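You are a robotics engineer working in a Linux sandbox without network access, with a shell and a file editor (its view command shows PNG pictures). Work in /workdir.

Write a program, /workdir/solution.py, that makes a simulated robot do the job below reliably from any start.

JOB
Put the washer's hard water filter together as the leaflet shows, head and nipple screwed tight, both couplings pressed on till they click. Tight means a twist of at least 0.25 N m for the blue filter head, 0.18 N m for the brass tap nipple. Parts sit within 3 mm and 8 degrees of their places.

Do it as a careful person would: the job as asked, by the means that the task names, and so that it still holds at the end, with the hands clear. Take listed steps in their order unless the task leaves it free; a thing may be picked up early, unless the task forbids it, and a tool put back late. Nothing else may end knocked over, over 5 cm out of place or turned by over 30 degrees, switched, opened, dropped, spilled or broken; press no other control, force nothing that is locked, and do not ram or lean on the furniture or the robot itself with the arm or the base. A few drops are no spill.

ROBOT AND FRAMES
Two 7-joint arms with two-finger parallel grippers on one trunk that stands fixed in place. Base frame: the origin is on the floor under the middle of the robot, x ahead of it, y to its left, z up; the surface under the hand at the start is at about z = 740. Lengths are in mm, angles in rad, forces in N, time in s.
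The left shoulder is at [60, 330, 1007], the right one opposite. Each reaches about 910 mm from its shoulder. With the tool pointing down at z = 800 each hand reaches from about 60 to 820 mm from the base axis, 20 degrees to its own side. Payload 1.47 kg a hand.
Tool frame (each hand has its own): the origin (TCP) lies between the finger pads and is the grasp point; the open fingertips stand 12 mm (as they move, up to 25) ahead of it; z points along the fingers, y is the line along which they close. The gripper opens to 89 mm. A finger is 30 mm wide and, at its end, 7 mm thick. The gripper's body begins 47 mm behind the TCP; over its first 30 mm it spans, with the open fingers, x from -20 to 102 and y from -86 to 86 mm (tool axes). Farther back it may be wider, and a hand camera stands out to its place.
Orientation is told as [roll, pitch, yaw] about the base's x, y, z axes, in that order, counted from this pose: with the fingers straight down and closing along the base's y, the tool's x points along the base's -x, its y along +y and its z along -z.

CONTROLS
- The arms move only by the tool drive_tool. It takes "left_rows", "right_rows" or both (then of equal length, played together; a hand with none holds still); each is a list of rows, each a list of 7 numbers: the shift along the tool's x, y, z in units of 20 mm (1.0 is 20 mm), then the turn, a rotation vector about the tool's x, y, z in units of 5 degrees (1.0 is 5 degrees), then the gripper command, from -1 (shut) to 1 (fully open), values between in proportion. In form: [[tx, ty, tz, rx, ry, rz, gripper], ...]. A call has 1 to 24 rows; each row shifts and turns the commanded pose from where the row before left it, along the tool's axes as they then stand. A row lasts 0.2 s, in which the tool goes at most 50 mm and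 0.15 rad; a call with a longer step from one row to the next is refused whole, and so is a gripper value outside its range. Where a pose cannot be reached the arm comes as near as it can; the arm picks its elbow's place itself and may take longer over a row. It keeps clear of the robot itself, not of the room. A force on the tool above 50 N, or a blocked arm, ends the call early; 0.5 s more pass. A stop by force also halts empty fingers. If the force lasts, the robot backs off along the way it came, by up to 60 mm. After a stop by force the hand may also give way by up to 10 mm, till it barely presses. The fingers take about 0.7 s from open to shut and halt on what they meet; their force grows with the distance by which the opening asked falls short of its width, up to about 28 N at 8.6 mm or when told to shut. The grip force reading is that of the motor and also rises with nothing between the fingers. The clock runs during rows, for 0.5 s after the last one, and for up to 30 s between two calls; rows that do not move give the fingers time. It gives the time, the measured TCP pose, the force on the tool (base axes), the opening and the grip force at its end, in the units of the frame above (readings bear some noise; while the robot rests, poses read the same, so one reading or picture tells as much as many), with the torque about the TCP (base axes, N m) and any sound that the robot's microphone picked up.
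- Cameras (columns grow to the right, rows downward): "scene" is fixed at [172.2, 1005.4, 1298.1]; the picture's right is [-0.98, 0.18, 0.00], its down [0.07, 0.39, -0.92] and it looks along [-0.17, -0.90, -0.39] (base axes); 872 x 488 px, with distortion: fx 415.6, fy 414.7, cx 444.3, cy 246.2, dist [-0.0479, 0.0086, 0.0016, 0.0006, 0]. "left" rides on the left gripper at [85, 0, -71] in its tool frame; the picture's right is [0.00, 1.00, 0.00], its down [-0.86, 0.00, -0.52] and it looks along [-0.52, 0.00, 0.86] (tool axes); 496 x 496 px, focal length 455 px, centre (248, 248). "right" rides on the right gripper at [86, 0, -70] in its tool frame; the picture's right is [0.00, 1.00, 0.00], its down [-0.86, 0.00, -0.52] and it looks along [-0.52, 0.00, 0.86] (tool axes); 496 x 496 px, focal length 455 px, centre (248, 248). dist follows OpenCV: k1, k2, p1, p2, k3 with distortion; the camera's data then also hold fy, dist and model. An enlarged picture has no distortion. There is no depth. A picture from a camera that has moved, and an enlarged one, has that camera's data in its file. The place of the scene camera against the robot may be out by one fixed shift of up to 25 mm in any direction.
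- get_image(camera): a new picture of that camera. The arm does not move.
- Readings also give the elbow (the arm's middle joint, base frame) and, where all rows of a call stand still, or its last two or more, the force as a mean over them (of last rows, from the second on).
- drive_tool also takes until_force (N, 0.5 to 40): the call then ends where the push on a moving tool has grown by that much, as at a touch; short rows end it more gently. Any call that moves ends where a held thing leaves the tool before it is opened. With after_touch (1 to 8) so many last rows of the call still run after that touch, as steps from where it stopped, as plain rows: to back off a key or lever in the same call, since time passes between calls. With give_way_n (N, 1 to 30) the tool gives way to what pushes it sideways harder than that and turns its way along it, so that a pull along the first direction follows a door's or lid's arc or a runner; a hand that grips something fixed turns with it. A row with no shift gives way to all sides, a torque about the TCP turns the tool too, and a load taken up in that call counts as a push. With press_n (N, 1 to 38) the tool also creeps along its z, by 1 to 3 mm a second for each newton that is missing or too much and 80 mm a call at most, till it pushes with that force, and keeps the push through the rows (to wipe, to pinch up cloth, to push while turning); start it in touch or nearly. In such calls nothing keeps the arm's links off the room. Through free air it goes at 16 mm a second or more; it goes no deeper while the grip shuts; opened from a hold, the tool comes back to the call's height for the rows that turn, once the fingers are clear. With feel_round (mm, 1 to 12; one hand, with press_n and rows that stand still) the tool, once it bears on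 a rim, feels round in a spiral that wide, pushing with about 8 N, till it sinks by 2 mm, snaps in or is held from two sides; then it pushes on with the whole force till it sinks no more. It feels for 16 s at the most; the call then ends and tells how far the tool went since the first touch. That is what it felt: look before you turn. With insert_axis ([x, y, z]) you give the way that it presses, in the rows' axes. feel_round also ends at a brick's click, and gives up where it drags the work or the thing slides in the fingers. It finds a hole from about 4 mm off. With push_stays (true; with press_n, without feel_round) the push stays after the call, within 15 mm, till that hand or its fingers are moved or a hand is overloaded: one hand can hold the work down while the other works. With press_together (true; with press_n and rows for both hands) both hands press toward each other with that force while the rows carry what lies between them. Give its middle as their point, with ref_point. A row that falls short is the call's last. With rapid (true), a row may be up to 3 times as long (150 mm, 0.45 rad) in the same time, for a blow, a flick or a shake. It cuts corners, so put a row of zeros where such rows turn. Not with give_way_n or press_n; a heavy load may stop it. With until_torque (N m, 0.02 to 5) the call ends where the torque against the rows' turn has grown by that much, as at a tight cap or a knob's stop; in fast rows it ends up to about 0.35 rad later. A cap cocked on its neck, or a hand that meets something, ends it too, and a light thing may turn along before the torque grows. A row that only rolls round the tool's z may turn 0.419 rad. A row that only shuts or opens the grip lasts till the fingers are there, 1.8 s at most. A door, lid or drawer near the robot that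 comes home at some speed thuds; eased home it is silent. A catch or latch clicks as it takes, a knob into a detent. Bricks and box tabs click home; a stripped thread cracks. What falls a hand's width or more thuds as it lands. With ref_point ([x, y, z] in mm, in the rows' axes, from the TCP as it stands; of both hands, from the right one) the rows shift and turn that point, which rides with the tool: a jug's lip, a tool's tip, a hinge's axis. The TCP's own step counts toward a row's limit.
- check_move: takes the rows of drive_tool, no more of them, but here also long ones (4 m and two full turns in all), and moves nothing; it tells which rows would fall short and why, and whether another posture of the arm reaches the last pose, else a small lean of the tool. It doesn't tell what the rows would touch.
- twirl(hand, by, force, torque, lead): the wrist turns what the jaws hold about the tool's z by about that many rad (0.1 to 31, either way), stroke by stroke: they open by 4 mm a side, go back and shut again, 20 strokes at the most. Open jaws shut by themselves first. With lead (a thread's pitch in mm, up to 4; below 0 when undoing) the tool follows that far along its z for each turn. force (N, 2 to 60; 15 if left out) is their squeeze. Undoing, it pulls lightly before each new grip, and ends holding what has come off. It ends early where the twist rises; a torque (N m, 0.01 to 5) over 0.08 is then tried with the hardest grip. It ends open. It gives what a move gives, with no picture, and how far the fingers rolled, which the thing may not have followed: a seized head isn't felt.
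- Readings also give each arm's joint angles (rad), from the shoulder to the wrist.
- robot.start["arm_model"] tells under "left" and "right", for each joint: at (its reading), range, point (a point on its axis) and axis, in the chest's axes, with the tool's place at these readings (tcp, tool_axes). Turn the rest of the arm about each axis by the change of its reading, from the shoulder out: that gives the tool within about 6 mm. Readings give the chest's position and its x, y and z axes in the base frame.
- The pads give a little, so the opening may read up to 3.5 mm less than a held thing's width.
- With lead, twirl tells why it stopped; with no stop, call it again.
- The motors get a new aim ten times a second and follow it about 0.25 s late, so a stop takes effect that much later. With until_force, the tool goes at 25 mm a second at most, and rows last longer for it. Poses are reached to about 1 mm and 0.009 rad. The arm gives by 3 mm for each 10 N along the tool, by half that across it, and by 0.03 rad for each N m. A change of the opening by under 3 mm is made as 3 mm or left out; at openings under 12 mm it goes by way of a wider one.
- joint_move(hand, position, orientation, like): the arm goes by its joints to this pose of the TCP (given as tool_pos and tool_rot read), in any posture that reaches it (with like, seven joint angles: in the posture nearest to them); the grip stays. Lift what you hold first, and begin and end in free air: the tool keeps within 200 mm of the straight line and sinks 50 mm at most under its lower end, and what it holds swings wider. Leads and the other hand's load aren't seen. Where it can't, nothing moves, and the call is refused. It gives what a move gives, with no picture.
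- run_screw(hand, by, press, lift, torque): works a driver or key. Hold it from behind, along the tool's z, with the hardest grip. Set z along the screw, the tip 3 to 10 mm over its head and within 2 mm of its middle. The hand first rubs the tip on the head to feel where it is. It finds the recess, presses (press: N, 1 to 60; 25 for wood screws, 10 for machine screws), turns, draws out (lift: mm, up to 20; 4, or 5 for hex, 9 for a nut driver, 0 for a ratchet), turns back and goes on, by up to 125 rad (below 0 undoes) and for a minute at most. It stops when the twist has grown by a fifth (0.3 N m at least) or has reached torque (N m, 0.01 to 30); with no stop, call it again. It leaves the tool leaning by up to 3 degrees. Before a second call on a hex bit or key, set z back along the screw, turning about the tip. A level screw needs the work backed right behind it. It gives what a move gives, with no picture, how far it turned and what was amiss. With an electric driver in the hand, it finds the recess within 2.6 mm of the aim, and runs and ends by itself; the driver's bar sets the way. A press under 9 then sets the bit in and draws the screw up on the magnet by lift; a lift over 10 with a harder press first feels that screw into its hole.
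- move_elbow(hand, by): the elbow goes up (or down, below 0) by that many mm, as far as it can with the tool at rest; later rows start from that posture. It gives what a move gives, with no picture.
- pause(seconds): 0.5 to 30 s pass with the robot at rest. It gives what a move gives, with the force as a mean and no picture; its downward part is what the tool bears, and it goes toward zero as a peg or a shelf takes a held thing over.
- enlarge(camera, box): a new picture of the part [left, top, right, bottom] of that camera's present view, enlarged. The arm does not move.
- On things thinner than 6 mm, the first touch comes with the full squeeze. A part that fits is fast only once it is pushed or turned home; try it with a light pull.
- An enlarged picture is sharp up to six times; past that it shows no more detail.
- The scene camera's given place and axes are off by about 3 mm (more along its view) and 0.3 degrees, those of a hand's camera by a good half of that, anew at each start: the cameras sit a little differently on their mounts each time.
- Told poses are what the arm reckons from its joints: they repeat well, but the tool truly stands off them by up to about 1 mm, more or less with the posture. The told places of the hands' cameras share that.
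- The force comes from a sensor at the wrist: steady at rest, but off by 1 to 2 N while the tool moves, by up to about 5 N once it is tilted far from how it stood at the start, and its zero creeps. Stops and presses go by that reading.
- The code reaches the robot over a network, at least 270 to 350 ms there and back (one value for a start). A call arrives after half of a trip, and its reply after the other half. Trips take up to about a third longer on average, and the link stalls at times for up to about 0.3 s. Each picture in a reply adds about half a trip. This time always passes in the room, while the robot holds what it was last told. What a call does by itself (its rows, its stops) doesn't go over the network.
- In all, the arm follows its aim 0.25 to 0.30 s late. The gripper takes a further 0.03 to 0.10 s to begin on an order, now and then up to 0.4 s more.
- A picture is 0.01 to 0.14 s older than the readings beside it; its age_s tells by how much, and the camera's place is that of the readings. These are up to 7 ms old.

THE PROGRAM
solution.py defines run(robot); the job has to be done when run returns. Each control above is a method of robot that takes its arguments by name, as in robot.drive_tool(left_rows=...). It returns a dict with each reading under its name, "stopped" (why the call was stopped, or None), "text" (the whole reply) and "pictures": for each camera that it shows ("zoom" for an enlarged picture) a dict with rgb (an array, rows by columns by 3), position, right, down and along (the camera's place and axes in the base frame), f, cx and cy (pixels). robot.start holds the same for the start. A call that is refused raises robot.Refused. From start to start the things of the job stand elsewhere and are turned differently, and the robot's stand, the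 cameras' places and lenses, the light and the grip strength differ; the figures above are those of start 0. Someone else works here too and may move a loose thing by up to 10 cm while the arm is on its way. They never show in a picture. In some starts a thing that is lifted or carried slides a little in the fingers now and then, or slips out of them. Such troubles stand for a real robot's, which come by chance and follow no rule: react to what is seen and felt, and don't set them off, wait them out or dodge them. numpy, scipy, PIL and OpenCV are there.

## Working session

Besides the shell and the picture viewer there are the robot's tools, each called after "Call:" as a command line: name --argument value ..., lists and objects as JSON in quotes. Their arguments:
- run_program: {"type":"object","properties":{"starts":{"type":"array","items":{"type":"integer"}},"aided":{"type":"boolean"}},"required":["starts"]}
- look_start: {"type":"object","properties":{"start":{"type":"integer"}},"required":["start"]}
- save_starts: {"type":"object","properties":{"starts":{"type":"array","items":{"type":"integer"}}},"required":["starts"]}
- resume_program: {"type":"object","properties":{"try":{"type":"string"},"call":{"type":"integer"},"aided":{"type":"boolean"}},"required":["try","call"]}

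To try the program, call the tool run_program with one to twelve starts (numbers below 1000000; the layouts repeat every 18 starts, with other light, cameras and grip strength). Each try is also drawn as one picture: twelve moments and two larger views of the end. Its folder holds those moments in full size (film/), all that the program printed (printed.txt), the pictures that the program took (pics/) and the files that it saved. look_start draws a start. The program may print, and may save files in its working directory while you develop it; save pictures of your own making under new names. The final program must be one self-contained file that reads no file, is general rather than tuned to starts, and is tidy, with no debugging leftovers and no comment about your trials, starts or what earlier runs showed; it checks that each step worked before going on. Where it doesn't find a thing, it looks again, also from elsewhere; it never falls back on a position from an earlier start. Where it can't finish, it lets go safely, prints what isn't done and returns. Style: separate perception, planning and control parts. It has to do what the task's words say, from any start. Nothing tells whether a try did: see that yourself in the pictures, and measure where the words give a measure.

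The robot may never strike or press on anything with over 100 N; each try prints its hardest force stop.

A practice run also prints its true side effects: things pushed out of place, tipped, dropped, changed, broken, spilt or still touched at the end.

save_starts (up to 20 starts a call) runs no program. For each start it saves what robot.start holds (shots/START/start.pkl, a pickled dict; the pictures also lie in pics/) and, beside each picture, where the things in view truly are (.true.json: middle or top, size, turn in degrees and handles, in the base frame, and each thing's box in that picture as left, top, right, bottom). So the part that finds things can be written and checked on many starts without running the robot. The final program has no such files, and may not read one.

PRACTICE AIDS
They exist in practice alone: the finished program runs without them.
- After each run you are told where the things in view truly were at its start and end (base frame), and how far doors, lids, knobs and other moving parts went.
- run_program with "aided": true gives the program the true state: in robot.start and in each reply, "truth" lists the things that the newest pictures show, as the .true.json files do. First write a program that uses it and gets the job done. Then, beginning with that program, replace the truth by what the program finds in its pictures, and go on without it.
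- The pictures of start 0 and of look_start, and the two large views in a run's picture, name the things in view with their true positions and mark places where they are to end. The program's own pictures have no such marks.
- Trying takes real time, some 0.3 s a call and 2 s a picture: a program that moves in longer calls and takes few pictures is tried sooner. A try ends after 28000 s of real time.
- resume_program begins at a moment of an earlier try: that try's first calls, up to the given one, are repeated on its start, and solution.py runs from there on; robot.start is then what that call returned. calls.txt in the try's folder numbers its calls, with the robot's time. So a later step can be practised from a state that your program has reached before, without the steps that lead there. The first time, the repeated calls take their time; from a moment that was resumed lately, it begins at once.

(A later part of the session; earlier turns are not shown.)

View /tmp/a.png

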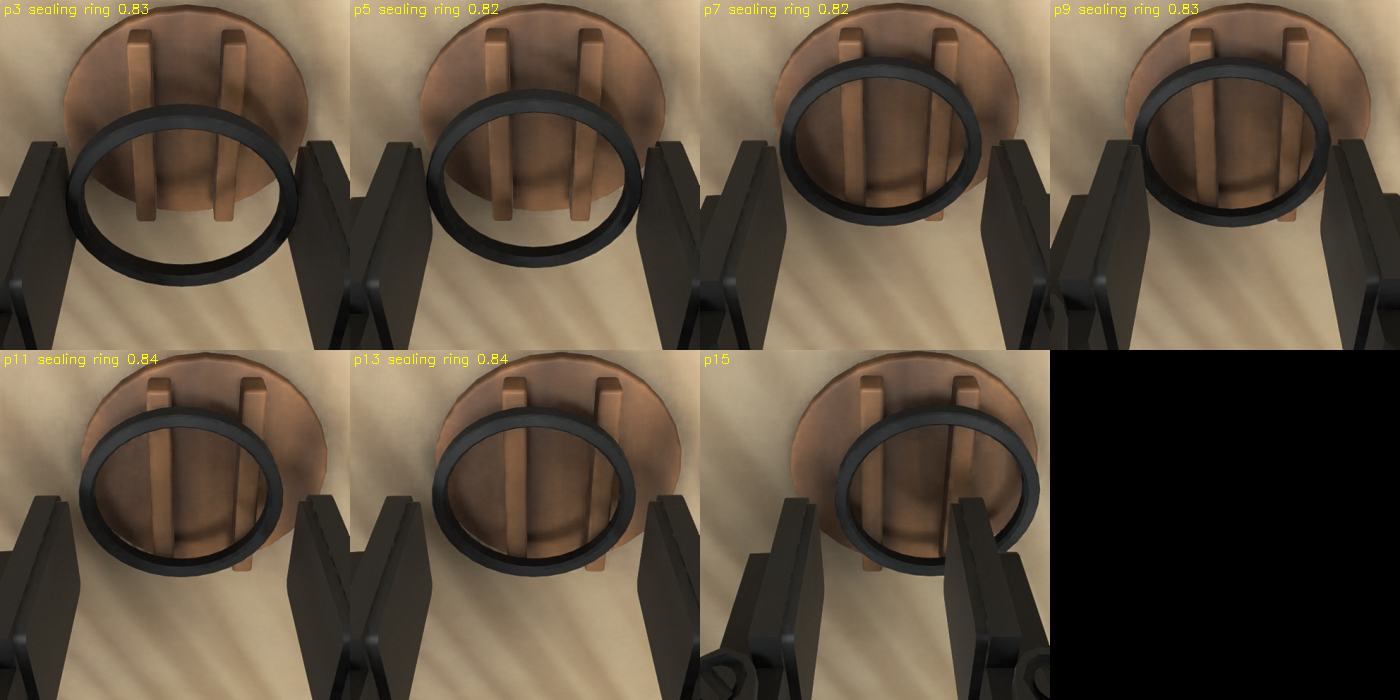

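```bash
cd /workdir && for r in runs/0*; do [ -f $r/log.txt ] || continue; if grep -q "SEAT .* sealing ring" $r/log.txt; then echo "== $r"; awk '/SEAT .* sealing ring/{f=1} f{print} /fit_caught|FIT filter head/{if(f)exit}' $r/log.txt | grep -E "fit_landmark|fit_in_hand|f3.5|fit_caught|fit_height" | sed -E 's/ T \[[^]]*\]//; s/moved \[[^]]*\]//; s/ +/ /g' | cut -d' ' -f4- | cut -c1-120 | grep -v "l12 \|fit_height" ; fi; done 2>/dev/null | tail -90
```

```text
== runs/017_start3
fit_landmark p64 flange m0.54 at [360.5 22.2 824.5] tilt 0.0 h75 err [0.7 1.5 0. ] true tilt 0 yaw 75.0
fit_in_hand p65 sealing ring m0.48 at [360.3 23.2 907.1] tilt 1.8 h0 err [0.3 2.2 1.1] true tilt 0
L rows7 g5 f3.5 [361.1, -0.3, 868.1] h0 l2 F [-0.1, 0.0, 0.1] o 8.0 stopped in row 7 (left hand): the force on the tool 
fit_landmark p66 flange m0.31 at [359. 23.4 824.5] tilt 0.0 h75 err [-0.8 2.8 0. ] true tilt 0 yaw 75.0
fit_landmark p68 flange m0.31 at [359. 23.5 824.5] tilt 0.0 h75 err [-0.8 2.8 0. ] true tilt 0 yaw 75.0
== runs/022_start0
fit_landmark p83 flange m0.63 at [507.4 42.4 824.5] tilt 0.0 h75 err [0.5 0.1 0. ] true tilt 0 yaw 81.0
fit_in_hand p84 sealing ring m0.56 at [507.3 44.1 907.1] tilt 1.2 h-0 err [0.3 1.1 0.1] true tilt 2
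L rows7 g5 f3.5 [520.8, 38.0, 875.4] h-105 l13 F [-0.3, -0.4, 0.0] o 8.1 
L rows10 g5 f3.5 [530.6, 34.3, 867.6] h-105 l3 F [-0.9, -0.7, 1.9] o 8.1 
fit_caught p86 sealing ring m0.40 at [510.4 42. 836.1] tilt 19.6 h120 err [0.4 1. 8.1] true tilt 0
== runs/022_start1
fit_landmark p51 flange m0.57 at [444.1 -39. 824.5] tilt 0.0 h75 err [ 2.3 -0.7 0. ] true tilt 0 yaw 75.0
fit_in_hand p52 sealing ring m0.53 at [444.5 -38.1 907. ] tilt 1.6 h0 err [ 1.5 -0.1 -1. ] true tilt 2
L rows7 g5 f3.5 [447.6, -51.7, 875.8] h15 l13 F [0.0, 0.3, 0.2] o 8.1 
L rows10 g5 f3.5 [451.1, -61.5, 867.6] h15 l4 F [0.0, 0.0, 1.2] o 8.1 stopped in row 10 
fit_caught p54 sealing ring m0.55 at [447.4 -42.3 837.9] tilt 20.4 h30 err [ 3.4 -0.3 -0.1] true tilt 21
== runs/022_start3
== runs/022_start5
fit_landmark p58 flange m0.61 at [521. 20.5 824.5] tilt 0.0 h75 err [-0.5 1. 0. ] true tilt 0 yaw 77.0
fit_in_hand p59 sealing ring m0.60 at [522.2 19.9 901.8] tilt 3.4 h-0 err [ 1.2 -0.1 -2.2] true tilt 8
R rows7 g5 f3.5 [508.5, 13.7, 878.8] h120 l9 F [0.2, -0.1, 0.1] o 8.4 
R rows10 g5 f3.5 [498.3, 8.3, 869.5] h120 l1 F [0.1, -0.2, 0.3] o 8.4 
fit_caught p61 sealing ring m0.39 at [513.1 21.8 837.7] tilt 23.4 h-180 err [-5.9 3.8 9.7] true tilt 0
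== runs/022_start8
fit_landmark p49 flange m0.52 at [ 500.2 -122.3 824.5] tilt 0.0 h74 err [-0.6 -1. 0. ] true tilt 0 yaw 75.0
fit_in_hand p50 sealing ring m0.62 at [ 500.8 -121.8 906.3] tilt 0.4 h-16 err [-1.2 -0.8 -0.7] true tilt 0
L rows10 g5 f3.5 [492.7, -145.3, 867.9] h-16 l3 F [0.1, -0.4, 0.4] o 8.0 stopped in row 10 
fit_caught p52 sealing ring m0.57 at [ 495.7 -125. 839.8] tilt 10.2 h90 err [-2.3 0. 2.8] true tilt 13
== runs/024_start31
fit_landmark p62 rod m0.87 at [402.4 121.2 840.3] tilt 0.0 h75 err [0.2 0.6 0. ] true tilt 0 yaw 76.0
fit_in_hand p63 sealing ring m0.53 at [402. 122.4 907.2] tilt 1.0 h0 err [-1. 0.4 -0.8] true tilt 1
R rows10 g5 f3.5 [403.6, 100.5, 867.6] h0 l3 F [-0.4, 0.6, 1.2] o 8.1 stopped in row 10 
fit_caught p65 sealing ring m0.66 at [404.4 122.4 835.8] tilt 19.0 h90 err [ 1.4 0.4 -1.2] true tilt 19
== runs/024_start32
fit_landmark p53 rod m0.88 at [441.6 81.7 840.3] tilt 0.0 h75 err [-1.2 1. 0. ] true tilt 0 yaw 75.0
fit_in_hand p54 sealing ring m0.52 at [439.2 84. 907. ] tilt 0.9 h-0 err [-1.8 2. -0. ] true tilt 1
L rows10 g5 f3.5 [441.8, 60.7, 867.5] h0 l4 F [0.0, 0.1, 0.8] o 8.0 stopped in row 9 (
fit_caught p56 sealing ring m0.79 at [442. 80.7 837.8] tilt 22.1 h120 err [ 0. -0.3 -0.2] true tilt 21
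== runs/024_start33
fit_landmark p56 rod m0.84 at [438.3 77.6 840.3] tilt 0.0 h75 err [-1.5 -1.1 0. ] true tilt 0 yaw 75.0
fit_in_hand p57 sealing ring m0.58 at [438.9 77.2 906.6] tilt 0.3 h-1 err [-1.1 -0.8 0.6] true tilt 0
L rows10 g5 f3.5 [433.3, 99.2, 867.7] h-166 l4 F [-0.1, 0.0, 0.3] o 8.1 stopped in row 9 (
fit_caught p59 sealing ring m0.38 at [437.8 79.9 836.2] tilt 19.8 h150 err [-1.2 0.9 8.2] true tilt 0
== runs/024_start34
fit_landmark p60 rod m0.85 at [340. 179.5 840.3] tilt 0.0 h75 err [-0.5 -0.3 0. ] true tilt 0 yaw 74.0
fit_in_hand p61 sealing ring m0.38 at [339.4 179.9 906.4] tilt 0.1 h-15 err [-0.6 -0.1 -1.6] true tilt 7
R rows10 g5 f3.5 [361.3, 179.5, 867.1] h90 l3 F [-0.1, 0.2, 0.6] o 8.4 stopped in row 10 
fit_caught p63 sealing ring m0.56 at [340.8 177.9 840.5] tilt 10.2 h-90 err [-0.2 -2.1 2.5] true tilt 17
== runs/024_start35
fit_landmark p65 rod m0.89 at [442.4 -39.9 840.3] tilt 0.0 h75 err [ 0.9 -0.7 0. ] true tilt 0 yaw 74.0
fit_in_hand p66 sealing ring m0.53 at [443.1 -38.9 907.3] tilt 0.4 h0 err [ 1.1 -0.9 0.3] true tilt 1
L rows10 g5 f3.5 [443.7, -59.8, 868.7] h0 l6 F [-0.1, 0.7, -0.3] o 8.0 stopped in row 7 (
fit_caught p68 sealing ring m0.57 at [446.4 -40.8 836.2] tilt 19.0 h30 err [ 3.4 -0.8 -1.8] true tilt 19
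== runs/024_start36
fit_landmark p51 rod m0.88 at [499.5 42.1 840.3] tilt 0.0 h75 err [0.6 1.4 0. ] true tilt 0 yaw 75.0
fit_in_hand p52 sealing ring m0.50 at [500.8 42.4 906.5] tilt 1.0 h0 err [ 0.8 1.4 -0.5] true tilt 3
L rows10 g5 f3.5 [485.0, 26.1, 867.6] h-45 l4 F [-0.5, 0.3, 0.9] o 8.4 stopped in row 10 
fit_caught p54 sealing ring m0.62 at [502. 40.6 836.9] tilt 21.4 h0 err [ 2. -0.4 -1.1] true tilt 22
== runs/024_start37
fit_landmark p51 rod m0.86 at [437.8 -37.7 840.3] tilt 0.0 h74 err [0.3 0.5 0. ] true tilt 0 yaw 74.0
fit_in_hand p52 sealing ring m0.47 at [437.6 -36.5 906.9] tilt 0.2 h-1 err [ 0.6 1.5 -0.1] true tilt 0
L rows10 g5 f3.5 [444.0, -57.1, 868.1] h14 l4 F [0.0, 0.3, 0.1] o 7.6 stopped in row 9 (
fit_caught p54 sealing ring m0.70 at [440. -36.3 837.6] tilt 17.9 h90 err [ 2. 0.7 -0.4] true tilt 19
== runs/024_start38
fit_landmark p49 rod m0.84 at [443.2 120.5 840.3] tilt 0.0 h75 err [ 1.4 -0.2 0. ] true tilt 0 yaw 75.0
fit_in_hand p50 sealing ring m0.50 at [444.9 119.6 908.3] tilt 0.6 h-0 err [ 1.9 -1.4 1.3] true tilt 1
L rows10 g5 f3.5 [444.5, 101.0, 868.5] h-0 l7 F [0.1, 0.1, -0.5] o 8.0 stopped in row 6 (
fit_caught p52 sealing ring m0.71 at [445. 118.5 837.3] tilt 19.4 h90 err [ 1. -2.5 -0.7] true tilt 18
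== runs/026_start32
fit_landmark p2 rod m0.86 at [441.4 81.5 840.3] tilt 0.0 h75 err [-1.4 0.8 0. ] true tilt 0 yaw 75.0
fit_in_hand p3 sealing ring m0.17 at [440.2 84.3 906.4] tilt 0.3 h-0 err [-189.8 -3.7 151.4] true tilt 0
```

```bash
cd /workdir && diff bak/src_wall/3_planning.py src/3_planning.py | grep -n -i -B2 -A8 "ring" | head -80; cat src/2_perception.py
```

```text
20->         posts = [post for part, thing in self.things.items() if part not in ignore for post in self.posts_of(thing, ignore)]
21-161c165
22:<         return self.width + {RING: 10.0, BOWL: 24.0}.get(self.load.part, 18.0)
23----
24->         return self.width + (24.0 if self.load.part is BOWL else 18.0)
25-177,178c181,182
26:<     walls = product((RING_WALL, -RING_WALL), (0, 5 * DEG, 10 * DEG)) if part is RING else [(0.0, 0.0)]
27-<     for (aside, side), heading in product(walls, HEADINGS):
28----
29:>     rise, aside = (6.0, 9.0 * np.sign(lean)) if part is RING else (9.0, 0.0)  # the flat ring goes by the pads' low corner
30->     for heading in HEADINGS:
31-180,182c184,186
32-<         tips = upright.p + UP * (part.tips + higher + 9 * abs(np.sin(lean))) + aside * axes[:, 1]
33-<         load = Thing(part, fingers_at(tips, axes, part.width).inverse() @ upright)
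34-<         pose = fingers_at(tips, tool_axes(heading, lean, side * np.sign(aside)), part.width)
35----
36->         tips = upright.p + UP * (part.tips + higher + rise * abs(np.sin(lean))) - aside * axes[:, 0]
37->         pose = fingers_at(tips, axes, part.width)
--
106->         costs += 0.3 * self.rate(hand, [pose.shifted(HOVER * UP) for pose in poses], width + 12, ignore=ignore)
107-302c301
108:<         for hand, lean in product(self.hands, (0.0,) if thing.part is RING else LEANS):
109----
110->         for hand, lean in product(self.hands, LEANS):
111-308,310c307,309
112-<     def grasp_on_seat(self, step):
113-<         """The best grasp of a part that is on its seat."""
114-<         seat = self.world.seat(step.part, self.world.fitted[step.part])
115----
116->     def grasp_on_seat(self, step, seen):
# =====================================================================================
# Perception
# =====================================================================================

WOOD_COLOUR = np.array([180.0, 160.0, 131.0])
EDGE_BINS = 8
GOOD_MATCH, FAIR_MATCH, POOR_MATCH = 0.5, 0.35, 0.2
CLEARLY_BETTER = 0.07
BY_MATCH = attrgetter("match")


def ramp(value, zero, one):
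    return np.clip((value - zero) / (one - zero), 0, 1)


def band(value, low, high, soft):
    return ramp(value, low - soft, low) * ramp(value, high + soft, high)


def paint_maps(rgb):
    """How much each pixel looks like each paint, in a picture balanced on the table's wood."""
    hue, chroma, light = cv2.split(cv2.cvtColor(rgb / np.float32(WOOD_COLOUR[0]), cv2.COLOR_RGB2HSV))
    hue = (hue + 60) % 360 - 60
    neutral = ramp(chroma, 0.21, 0.13)
    bright = ramp(light, 1.15, 1.3) * ramp(chroma, 0.25, 0.35)
    vivid = np.maximum(ramp(chroma, 0.38, 0.52), bright)
    maps = {
        BLUE: band(hue, 190, 225, 20) * ramp(chroma, 0.08, 0.22),
        GREEN: band(hue, 100, 160, 25) * ramp(chroma, 0.08, 0.2),
        RED: band(hue, -15, 9, 8) * ramp(chroma, 0.25, 0.42),
        ORANGE: band(hue, 20, 40, 8) * vivid + 0.8 * band(hue, 48, 52, 8) * bright,
        BRASS: band(hue, 35, 56, 7) * vivid,
        YELLOW: band(hue, 45, 62, 6) * vivid * ramp(light, 0.45, 0.75),
        WHITE: neutral * ramp(light, 0.7, 1.15),
        STEEL: np.maximum(neutral, ramp(chroma, 0.4, 0.3) * ramp(light, 0.7, 0.45) * 0.7),
        GREY: ramp(chroma, 0.24, 0.14) * band(light, 0.3, 0.8, 0.3),
        BLACK: ramp(light, 0.7, 0.4) * ramp(chroma, 0.42, 0.28),
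        WOOD: band(hue, 28, 48, 8) * band(chroma, 0.23, 0.36, 0.07) * band(light, 0.45, 1.4, 0.15),
    }
    return np.clip([maps[paint] for paint in range(len(PAINTS))], 0, 1).astype(np.float32)


def finger_boxes(opening):
    """The corners of boxes round the fingers and their links, in the tool frame."""
    tip, inner = finger_reach(opening), opening / 2
    spans = [((-16, 16), (inner - 0.3, inner + 8), (tip + 1, tip - 12)),
             ((-16, 16), (inner - 0.3, inner + 15), (tip - 10, tip - 38)),
             ((-12, 12), (inner + 3, inner + 45), (tip - 30, -60))]
    return [np.array(list(product(*span))) * [1, side, 1] for span in spans for side in (1, -1)]


def camera_pose(picture):
    axes = np.column_stack([picture["right"], picture["down"], picture["along"]])
    return Pose(np.array(picture["position"], float), Rotation.from_matrix(axes).as_matrix())


class Lens:
    """What has been learnt about one hand's camera: its colour cast and how it truly sits."""

    MOUNT_SPREAD = np.array([1.5, 1.5, 2.2, 0.003, 0.003, 0.003])

    def __init__(self, picture, tool):
        self.mount = tool.inverse() @ camera_pose(picture)
        self.focal, self.size = picture["f"], picture["rgb"].shape[0]
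        self.centre = np.array([picture["cx"], picture["cy"]])
        self.cast = None
        self.error = np.zeros(6)
        self.calibrated = False

    @staticmethod
    def corrected(camera, error):
        return camera @ Pose(error[:3], turn(error[3:]))

    def box_round(self, tool, point, radius):
        """The part of the camera's view that shows a ball round this point."""
        seen = (tool @ self.mount).inverse().apply(point)
        half = np.clip(self.focal * radius / seen[2], self.size / 12, self.size / 2)
        x, y = np.clip(self.centre + self.focal * seen[:2] / seen[2], half, self.size - half)
        return [float(v) for v in (x - half, y - half, x + half, y + half)]

    def learn_cast(self, picture):
        """Take the colour cast from a picture whose middle shows mostly table."""
        middle = slice(self.size // 4, 3 * self.size // 4)
        cast = WOOD_COLOUR / np.median(picture["rgb"][middle, middle, :3], axis=(0, 1))
        self.cast = cast / cast[1]

    def calibrate(self, sightings):
        """Find the mounting error that makes views of one point agree; return what is left, in mm."""
        rays = [view.camera.inverse().apply(point) for view, point in sightings]
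        height = sightings[0][1][2]

        def misfits(unknowns):
            cameras = [self.corrected(view.told, unknowns[:6]) for view, _ in sightings]
            return np.concatenate([(camera.p + camera.R @ ray * (height - camera.p[2]) / (camera.R @ ray)[2])[:2]
                                   - unknowns[6:] for camera, ray in zip(cameras, rays)])

        best = least_squares(lambda x: np.concatenate([misfits(x) / 0.15, x[:6] / self.MOUNT_SPREAD]),
                             np.concatenate([np.zeros(6), sightings[0][1][:2]]), x_scale="jac").x
        left_over = float(np.abs(misfits(best)).max())
        if left_over < 0.6:
            self.error, self.calibrated = best[:6], True
        return left_over


class View:
    """One picture of a hand's camera, made ready for matching shapes near `focus`."""

    MARGIN = 90

    def __init__(self, picture, lens, opening, focus):
        self.told = camera_pose(picture)
        self.tool = self.told @ lens.mount.inverse()
        self.camera = lens.corrected(self.told, lens.error)
        self.eye = self.camera.p
        self.focal, self.centre = picture["f"], np.array([picture["cx"], picture["cy"]]) - 0.5
        self.scale = self.focal / np.linalg.norm(focus - self.eye)
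        rgb = np.asarray(picture["rgb"], np.float32)[..., :3]
        self.clear = np.ones(rgb.shape[:2], np.uint8)
        for box in finger_boxes(opening):
            self.cover(self.tool.apply(box), 0.0 if lens.calibrated else 2.5)
        self.rgb = self._balanced(rgb * lens.cast.astype(np.float32))
        self.shrink = min(1.0, 1.6 / self.scale)

    def _balanced(self, rgb):
        sample = rgb[::4, ::4]
        hue, chroma, light = cv2.split(cv2.cvtColor(sample, cv2.COLOR_RGB2HSV))
        wood = (self.clear[::4, ::4] > 0) & (hue > 25) & (hue < 50) & (chroma > 0.2) & (chroma < 0.4) & (light > 40)
        return rgb * np.float32(WOOD_COLOUR[0] / (np.percentile(light[wood], 60) if wood.mean() > 0.05 else 130))

    def project(self, points):
        seen = (points - self.eye) @ self.camera.R
        return self.centre + self.focal * seen[..., :2] / np.maximum(seen[..., 2:], 1.0)

    def on_level(self, pixels, z):
        flat = (np.asarray(pixels, float) - self.centre) / self.focal
        rays = np.concatenate([flat, np.ones(flat.shape[:-1] + (1,))], -1) @ self.camera.R.T
        return self.eye + rays * (z - self.eye[2]) / np.minimum(rays[..., 2:], -0.05)

    def cover(self, points, margin=0.0):
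        """Leave out the region in which these points lie."""
        points = np.concatenate([points + margin * side * axis for axis in self.camera.R.T[:2] for side in (1, -1)])
        cv2.fillConvexPoly(self.clear, cv2.convexHull(np.round(self.project(points)).astype(np.int32)), 0)

    def shows(self, points):
        pixels = np.round(self.project(points)).astype(int)
        inside = ((pixels >= 2) & (pixels < len(self.clear) - 2)).all(-1)
        pixels = pixels * inside[..., None]
        return inside & (self.clear[pixels[..., 1], pixels[..., 0]] > 0)

    def _shrunk(self, image):
        return cv2.resize(image, None, fx=self.shrink, fy=self.shrink, interpolation=cv2.INTER_AREA)

    def small(self, points):
        """Where points fall in the reduced maps."""
        return (self.project(points) + 0.5) * self.shrink - 0.5

    @cached_property
    def tone(self):
        return cv2.GaussianBlur(np.sqrt(self.rgb), (0, 0), 1.0)

    @cached_property
    def paints(self):
        return paint_maps(cv2.GaussianBlur(self._shrunk(self.rgb), (0, 0), 0.6))

    @cached_property
    def darkness(self):
        return ramp(self._shrunk(self.rgb)[..., 1], 150, 60)

    @cached_property
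    def clear_small(self):
        return self._shrunk(self.clear.astype(np.float32)) > 0.9

    @cached_property
    def evidence(self):
        """Maps of paints and of edges in each direction, framed by a margin that tells nothing."""
        tone = cv2.GaussianBlur(np.sqrt(self._shrunk(self.rgb)), (0, 0), 0.7)
        gx, gy = (cv2.Sobel(tone, cv2.CV_32F, *order) / 8 for order in ((1, 0), (0, 1)))
        slopes = [np.linalg.norm(gx * np.cos(a) + gy * np.sin(a), axis=2) for a in np.arange(EDGE_BINS) * np.pi / EDGE_BINS]
        whole = np.sqrt((gx ** 2 + gy ** 2).sum(2))
        edges = [cv2.GaussianBlur((slope ** 2 / (whole ** 2 + 0.12)) ** 2, (0, 0), 0.6) for slope in slopes]
        maps = np.where(self.clear_small, np.concatenate([self.paints, edges]), 0.25).astype(np.float32)
        return np.pad(maps, ((0, 0), (self.MARGIN,) * 2, (self.MARGIN,) * 2), constant_values=0.25)

    def edge_normals(self, features):
        pixels = self.project(features.edges)
        return pixels, unit(self.project(features.edges + 0.1 * features.tangents) - pixels)[:, ::-1] * [1, -1]

    def nearest_edges(self, pixels, normals, reach):
        """Distance along each normal to the clearest edge within reach, and its contrast."""
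        steps = np.arange(-np.ceil(reach) - 1.5, np.ceil(reach) + 1.6, 0.5)
        line = (pixels[:, None] + normals[:, None] * steps[:, None]).astype(np.float32)
        tones = cv2.remap(self.tone, line[..., 0], line[..., 1], cv2.INTER_LINEAR, borderMode=cv2.BORDER_REPLICATE)
        contrast, steps = np.linalg.norm(tones[:, 4:] - tones[:, :-4], axis=2), steps[2:-2]
        left, middle, right = contrast[:, :-2], contrast[:, 1:-1], contrast[:, 2:]
        peaks = middle * ((middle >= left) & (middle > right))
        row, best = np.arange(len(pixels)), np.argmax(peaks * np.exp(-(steps[1:-1] / reach) ** 2), 1)
        left, middle, right = left[row, best], middle[row, best], right[row, best]
        offset = np.clip(0.25 * (right - left) / np.maximum(2 * middle - left - right, 1e-6), -0.25, 0.25)
        return steps[1:-1][best] + offset, peaks[row, best]


def match_shifts(view, thing, shifts):
    """How well the thing, moved by each of the shifts, explains the picture (0 to 1)."""
    features = thing.part.shape.features(thing.pose, view.eye)
    if not len(features.faces) or not len(features.edges):
        return np.zeros(len(shifts))
    maps = view.evidence
    size = maps.shape[1]
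    moves = np.round(view.small(thing.middle + shifts) - view.small(thing.middle)).astype(int)

    def mean_at(points, layers):
        pixels = np.round(view.small(points)).astype(int) + view.MARGIN
        places = np.clip(pixels + moves[:, None], 0, size - 1)
        return maps.ravel()[(layers * size + places[..., 1]) * size + places[..., 0]].mean(1)

    normals = view.edge_normals(features)[1]
    directions = np.round(np.arctan2(normals[:, 1], normals[:, 0]) * EDGE_BINS / np.pi).astype(int) % EDGE_BINS
    thin = slice(None, None, 1 + len(normals) // 150)
    outline = mean_at(features.edges[thin], len(PAINTS) + directions[thin])
    paint = mean_at(features.faces, features.paints)
    apart = 1 - mean_at(features.fringe, thing.part.key_paint) if len(features.fringe) else 1.0
    return np.sqrt(outline * paint * apart)


def best_match(view, guesses, reach, step=1.5, axes=np.eye(3)[:2]):
    """The best of the guesses, each tried at all shifts along the axes within reach."""
    offsets = np.arange(-round(reach / step), round(reach / step) + 1) * step
    shifts = np.array(list(product(offsets, repeat=len(axes)))) @ axes
    best = replace(guesses[0], match=0.0)
    for guess in guesses:
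        scores = match_shifts(view, guess, shifts)
        if scores.max() > best.match:
            best = Thing(guess.part, guess.pose.shifted(shifts[scores.argmax()]), float(scores.max()))
    return best


def refine(view, thing, freedom, axes=np.eye(3)):
    """Fit the thing's edges to the picture.

    `freedom` gives the expected error of three shifts along `axes` and three turns about them.
    """
    change = np.zeros(6)
    middle, pose = thing.middle, thing.pose
    for reach in (2.5, 1.8, 1.2, 0.8, 0.6, 0.5):
        features = thing.part.shape.features(pose, view.eye).kept(view.shows)
        if len(features.edges) < 20:
            return replace(thing, match=0.0)
        pixels, normals = view.edge_normals(features)
        distances, contrast = view.nearest_edges(pixels, normals, max(1.5, reach * view.scale))
        motions = list(axes.T) + [np.cross(axis, features.edges - middle) for axis in axes.T]
        slopes = np.column_stack([np.sum((view.project(features.edges + 1e-3 * m) - pixels) * normals, 1) * 1e3
                                  for m in motions])
        spread, step = max(0.7, 0.25 * reach * view.scale), np.zeros(6)
        prior = 1 / np.maximum(freedom, 1e-5) ** 2
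        for _ in range(4):
            weights = 0.1 * np.minimum(contrast / 0.8, 1) ** 2 / (spread ** 2 + (distances - slopes @ step) ** 2)
            step = np.linalg.solve(slopes.T * weights @ slopes + np.diag(prior),
                                   slopes.T @ (weights * distances) - prior * change)
        change += step
        rotation = turn(axes @ change[3:])
        pose = Pose(middle + axes @ change[:3] + rotation @ (thing.pose.p - middle), rotation @ thing.pose.R)
    fitted = Thing(thing.part, pose)
    return replace(fitted, match=float(match_shifts(view, fitted, np.zeros((1, 3)))[0]))


def resting(part, place, heading, tilt, floor=TABLE):
    """The part at rest on a level floor, with its middle over this place."""
    axes = tilted(heading, tilt)
    if part is BOWL:
        return Thing(part, Pose(at_height(place, floor), axes))
    origin = place - axes[:, 2] * part.shape.height / 2
    return Thing(part, Pose(at_height(origin, floor + part.shape.depth_below(axes[:, 2])), axes))


def ways_to_rest(part, view, spot):
    """All the ways in which the part could rest so as to show its key paint at this pixel."""
    headings = np.arange(0, 360, 15) * DEG
    if part is BOWL:
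        centre = view.on_level(spot, TABLE + BASE_HEIGHT)
        return [resting(part, centre - 25 * level(h), h, 0.0) for h in headings]
    floors = (TABLE + REST_HEIGHT, TABLE) if part is RING else (TABLE,)
    ways = [(0.0, 0.0, floor) for floor in floors]
    ways += [(h, tilt, TABLE) for tilt in part.lies_at for h in (headings[:12] if part.reversible else headings)]
    guesses = []
    for way in ways:
        guess = resting(part, np.zeros(3), *way)
        guesses.append(resting(part, view.on_level(spot, guess.middle[2]), *way))
    return guesses


def settle(view, thing):
    """Refine a thing that rests on the table, or on something level."""
    if thing.part is BOWL:
        return refine(view, thing, np.array([5, 5, 0, 0, 0, 0.2]))
    if abs(thing.pose.z[2]) > 0.99:
        return refine(view, thing, np.array([5, 5, 0, 0, 0, 0]))
    return refine(view, thing, np.array([5, 5, 0.3, 0, 0.05, 0.2]), tilted(heading_of(thing.pose.z)))


def likely_spots(view, part, allowed, count):
    """Pixels round which the part's key paint stands out from the table."""
    size = view.scale * view.shrink * (38 if part is BOWL else part.shape.radius)
    paint = view.darkness if part is RING else view.paints[part.key_paint]
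    inside, around = (cv2.GaussianBlur(paint * view.clear_small, (0, 0), k * size) for k in (0.55, 1.6))
    response = inside - 0.8 * around
    on_wood = cv2.GaussianBlur(view.paints[WOOD], (0, 0), size + 12 * view.scale * view.shrink) > 0.25
    rows, columns = np.nonzero((response == ndimage.maximum_filter(response, int(size) | 1)) & (response > 0.025) & on_wood)
    spots = (np.column_stack([columns, rows]) + 0.5) / view.shrink - 0.5
    spots = spots[np.argsort(-response[rows, columns])]
    return [spot for spot in spots if allowed(view.on_level(spot, TABLE + 10))][:count]


def detect_at(view, part, spot, reach=14.0):
    """The best way in which the part could rest about this pixel."""
    rough = [best_match(view, [guess], reach, reach / 7) for guess in ways_to_rest(part, view, spot)]
    rough = sorted(rough, key=BY_MATCH, reverse=True)[:3]
    return max([settle(view, best_match(view, [thing], reach / 7, 0.7)) for thing in rough
                if thing.match >= 0.6 * rough[0].match], key=BY_MATCH)


def detect(view, part, allowed, count=3):
    """Places where the picture seems to show the part, the likeliest first."""
    found = [detect_at(view, part, spot, 30.0 if part is BOWL else 14.0)
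             for spot in likely_spots(view, part, allowed, count)]
    return sorted(found, key=BY_MATCH, reverse=True)


def identify(view, guess):
    """Which part an enlarged view shows where this one was guessed."""
    spot = view.project(guess.middle)
    rivals = [recheck(view, guess)]
    if guess.part is not BOWL:
        rivals += [detect_at(view, step.part, spot) for step in LEAFLET if step.part is not guess.part]
    return max(rivals, key=BY_MATCH)


def recheck(view, thing):
    """The thing as this picture shows it, if it is still about where it was."""
    if thing.part is BOWL:
        turned = [Thing(BOWL, thing.pose.rolled(angle * DEG)) for angle in (0, -6, 6)]
        as_before = refine(view, thing, np.array([1.0, 1.0, 0, 0, 0, 0.02]))
        afresh, margin = settle(view, best_match(view, turned, 9.0, 1.0)), 0.04
    else:
        as_before = settle(view, best_match(view, [thing], 9.0, 1.0))
        afresh = detect_at(view, thing.part, view.project(thing.middle))
        margin = CLEARLY_BETTER if abs(afresh.tilt - as_before.tilt) > 45 * DEG else 0.02
    return afresh if afresh.match > as_before.match + margin else as_before


def fit_landmark(view, landmark):
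    """Where an upright part of the filter is, at its known height."""
    return refine(view, best_match(view, [landmark], 5.0, 0.7), np.array([3.0, 3.0, 0, 0, 0, 0]))


def fit_in_hand(view, load):
    """Where a held part sits between the fingers: a little aside, or sunk along their pads."""
    expected = Thing(load.part, view.tool @ load.pose)
    sight, across = unit(expected.middle - view.eye), view.tool.R[:, 1]
    axes = np.column_stack([unit(np.cross(across, sight)), across, sight])
    sunk = best_match(view, [replace(expected, pose=expected.pose.shifted(-4 * UP))], 9.0, 0.5, UP[None])
    kept, sunk = (refine(view, guess, np.array([1.0, 0.2, 2.0, 0.0, 0.01, 0.0]), axes) for guess in (expected, sunk))
    best = sunk if sunk.match > kept.match + CLEARLY_BETTER else kept
    aside, down = (np.linalg.solve(np.column_stack([way, across, sight]), best.middle - expected.middle)[0] * way
                   for way in (unit(np.cross(across, UP)), UP))
    shift = aside if np.linalg.norm(aside) < 1.8 else down
    return Thing(load.part, view.tool.inverse() @ expected.pose.shifted(shift), best.match)


def paint_share(view, points, paint):
    """How much of this paint the picture shows at these points."""
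    columns, rows = np.round(view.small(points[view.shows(points)])).astype(int).T
    return float(view.paints[paint][rows, columns].sum()) / max(len(rows), 1)


def shows_paint(view, thing):
    """Whether the picture has the thing's key paint where it should be."""
    features = thing.part.shape.features(thing.pose, view.eye)
    return paint_share(view, features.faces[features.paints == thing.part.key_paint], thing.part.key_paint) > 0.25


def shows_ribs(view, strainer):
    """Whether light and dark alternate round the strainer's disc."""
    pixels = np.round(view.project(strainer.pose.apply(Solid.around(15.0, 2.8, np.arange(0, 360, 4) * DEG)))).astype(int)
    tones = view.tone[..., 1][tuple(np.clip(pixels, 0, len(view.tone) - 1).T[::-1])]
    return np.median(np.abs(np.diff(tones))) > 0.22


def fit_height(view, thing, low, high):
    """The part, kept on its upright axis, at the height between these that suits the picture best."""
    middle = Thing(thing.part, Pose(at_height(thing.pose.p, TABLE + (low + high) / 2), thing.pose.R))
    guesses = [replace(middle, pose=middle.pose.shifted(UP * z)) for z in np.arange(low - high, high - low + 1, 8.0) / 2]
    return refine(view, best_match(view, guesses, 2.0, 0.5, UP[None]), np.array([0.3, 0.3, 2.0, 0.01, 0.01, 0.0]))


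def fit_caught(view, ring):
    """The ring as it would hang with one side caught on the rim of the neck."""
    guesses = [Thing(RING, Pose(at_height(ring.pose.p, TABLE + NECK_TOP - 22 * np.sin(tilt)), tilted(heading, tilt)))
               for tilt, heading in product((10 * DEG, 20 * DEG), HEADINGS[::2])]
    return refine(view, best_match(view, guesses, 3.0, 1.0), np.array([2.0, 2.0, 2.0, 0.1, 0.1, 0.0]))


class Room:
    """The table as the pictures show it: its near edge, the wall at its right and what stands on it."""

    CELL = 5.0
    XS, YS = np.arange(150, 1000, CELL), np.arange(-750, 460, CELL)
    LEAFLET_LEAN = 33 * DEG

    def __init__(self):
        self.cells = np.stack(np.broadcast_arrays(self.XS[:, None], self.YS, TABLE), -1)
        self.colours = []
        self.near, self.wall, self.doubt = 250.0, -490.0, 90.0
        self.back = np.full(len(self.YS), 2000.0)
        self.clutter = []

    def add(self, view):
        pixels = view.project(self.cells).astype(np.float32)
        colour = cv2.remap(cv2.blur(view.rgb, (3, 3)), pixels[..., 0], pixels[..., 1], cv2.INTER_LINEAR)
        self.colours.append(np.where(view.shows(self.cells)[..., None], colour, np.nan))

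    @staticmethod
    def _rise(places, layers, within):
        """Where, along the first axis of the layers, the values rise most."""
        steps = np.ma.masked_invalid(np.concatenate([layer[3:] - layer[:-3] for layer in layers], 1))
        rises = np.ma.median(steps, axis=1).filled(0.0) * (steps.count(1) > 20)
        middles = (places[3:] + places[:-3]) / 2
        return float(middles[np.argmax(np.convolve(rises, np.ones(3), "same") * within(middles))])

    def measure(self, things):
        """Work out the bounds; every thing that was found lies inside them."""
        places = np.array([thing.middle[:2] for thing in things])
        self.doubt = 5.0
        light = [np.log(colour[:, self.YS > -450, 0] + 5) for colour in self.colours]
        self.near = self._rise(self.XS, light, lambda x: x < places[:, 0].min() - 15)
        warmth = [np.log((colour[..., 1] + 5) / (colour[..., 2] + 5))[self.XS > self.near + 20].T for colour in self.colours]
        self.wall = self._rise(self.YS, warmth, lambda y: y < places[:, 1].min() - 15)
        wood = np.max([paint_maps(np.nan_to_num(colour))[WOOD] for colour in self.colours], 0)
        seen = np.any([np.isfinite(colour[..., 0]) for colour in self.colours], 0)
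        apart = np.linalg.norm(self.cells[:, :, None, :2] - places, axis=-1).min(-1)
        other = (wood < 0.35) & seen & (apart > 45) & (self.XS[:, None] > self.near + 25) & (self.YS > self.wall + 30)
        large = other & ndimage.binary_opening(ndimage.binary_closing(other, np.ones((3, 3))) | ~seen, np.ones((14, 14)))
        large = ndimage.binary_opening(large, np.ones((3, 14)))
        self.back = ndimage.minimum_filter1d(np.where(large, self.XS[:, None], 2000.0).min(0), 13)
        small = ndimage.binary_opening(other & (apart > 110) & (self.XS[:, None] < self.back - 20), np.ones((3, 3)))
        self.clutter = [(*self.cells[box].mean((0, 1))[:2], self.CELL * np.hypot(*small[box].shape) / 2, TABLE + 40)
                        for box in ndimage.find_objects(ndimage.label(small)[0])]

    def behind(self, points):
        return np.interp(points[..., 1], self.YS, self.back)

    def clearance(self, points):
        """Distance to the wall, or to the leaflet that leans back from its foot."""
        leaflet = ((self.behind(points) - points[..., 0]) * np.cos(self.LEAFLET_LEAN)
                   + (points[..., 2] - TABLE) * np.sin(self.LEAFLET_LEAN))
        return np.minimum(points[..., 1] - self.wall, leaflet)

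    def holds(self, point):
        """Whether a part may lie here."""
        return self.inset(point) > -self.doubt and point[0] < 830 and point[1] < 400

    def inset(self, points):
        """How far inside the table's bounds the points lie."""
        return np.minimum.reduce([points[..., 0] - self.near, points[..., 1] - self.wall, self.behind(points) - points[..., 0]])
```

```bash
cd /workdir && cp -r src bak/src_across && sed -n 170,186p bak/src_wall/3_planning.py && sed -n 423,441p bak/src_wall/4_control.py && cat /tmp/p1.py | head -12 && cat dev/pt.py | head -30
```

```text
    return pose.shifted(-distance * pose.z)


def top_grasps(hand, thing, lean, higher=0.0):
    """Grasps of an upright thing from above, with the hand leaning so far toward its camera."""
    part = thing.part
    upright = thing.pose if part is BOWL else Pose(thing.pose.p, np.eye(3))
    walls = product((RING_WALL, -RING_WALL), (0, 5 * DEG, 10 * DEG)) if part is RING else [(0.0, 0.0)]
    for (aside, side), heading in product(walls, HEADINGS):
        axes = tool_axes(heading, lean)
        tips = upright.p + UP * (part.tips + higher + 9 * abs(np.sin(lean))) + aside * axes[:, 1]
        load = Thing(part, fingers_at(tips, axes, part.width).inverse() @ upright)
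        pose = fingers_at(tips, tool_axes(heading, lean, side * np.sign(aside)), part.width)
        swing = abs(load.pose.R[0, 0]) if part is BOWL else 0.0
        yield Grasp(hand, pose, load, part.width, (0.45 * abs(lean) + 0.5 * side) / DEG + swing)



    def _hook_on(self, hand, step):
        """Hook the ring's far side over the neck, draw it snug and tip the held side down."""
        mouth = self._line_up(hand, step)
        middle = mouth.apply(hand.load.pose.p)
        far = unit(at_height(middle - mouth.p, 0.0))
        hook = middle + RING_BORE * far

        def hooked(tilt, out, up):
            return Pose(hook + out * far + up * UP, turn(np.cross(UP, far) * tilt)) @ mouth.shifted(-hook)

        if not hand.trim(hooked(12 * DEG, 4.0, 6.0)):
            raise Trouble("the sealing ring met something over the neck")
        hand.feel(hooked(12 * DEG, 4.0, -2.5), 99.0)
        hand.slide(hooked(12 * DEG, -0.7, -2.5), 1.5)
        hand.follow([hooked(tilt * DEG, -0.7, -2.5 - (12 - tilt) / 5) for tilt in range(11, 1, -1)], until_force=TOUCH)

    def _press_home(self, hand, step):
        """Press the held coupling down till it clicks; the arm gives, so it aims below the seat."""
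import re
def sub(f,a,b,n=1):
    s=open(f).read(); assert s.count(a)>=1,(f,a); assert n==0 or s.count(a)==n,(f,a,s.count(a)); open(f,'w').write(s.replace(a,b))
H,P,V,L,C,J=[f'/workdir/src/{x}.py' for x in '0_head 1_parts 2_perception 3_planning 4_control 5_job'.split()]
import json,glob,time,sys
from PIL import Image
for f in ('0_head','1_parts','2_perception'): exec(compile(open(f'/workdir/src/{f}.py').read(),f,'exec'))
np.set_printoptions(precision=2,suppress=True,linewidth=180)
def load(path):
    d=json.load(open(path.replace('.png','.json')))
    d={k:(np.array(v,float) if isinstance(v,list) else v) for k,v in d.items()}
    d['rgb']=np.array(Image.open(path).convert('RGB')); return d
_a=np.array([-.518,0,.855]); _a/=np.linalg.norm(_a); _r=np.array([0,1.,0])
MOUNT=Pose(np.array([85.,0,-71]),np.column_stack([_r,np.cross(_a,_r),_a]))
def mklens(path):
    p=load(path); L=Lens(p,camera_pose(p)@MOUNT.inverse()); L.learn_cast(p); return L
def mkview(path,focus=None,opening=89,lens=None):
    p=load(path); cam=camera_pose(p); L=lens or mklens(path)
    if focus is None: focus=cam.p+cam.z*(750-cam.p[2])/cam.z[2]
    return View(p,L,opening,focus)
TN={'steel strainer':STRAINER,'white pleated cartridge':WHITE_CARTRIDGE,'green divider':DIVIDER,'orange descaler cartridge':ORANGE_CARTRIDGE,'black sealing ring':RING,'blue filter head':HEAD,'red screen washer':WASHER,'brass tap nipple':NIPPLE,'yellow hose coupling':YELLOW_COUPLING,'grey hose coupling':GREY_COUPLING,'clear filter bowl':BOWL}
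def centre(t): return t.middle+(20*t.pose.R[:,0] if t.part is BOWL else 0)
def overlay(v,things,k=1):
    im=cv2.resize(np.clip(v.rgb*.9,0,255).astype(np.uint8),None,fx=k,fy=k,interpolation=cv2.INTER_CUBIC)
    for t in things:
        f=t.part.shape.features(t.pose,v.eye)
        for p in (v.project(f.edges)+.5)*k-.5: cv2.circle(im,(int(round(p[0])),int(round(p[1]))),0,(255,0,255),-1)
    return im
```

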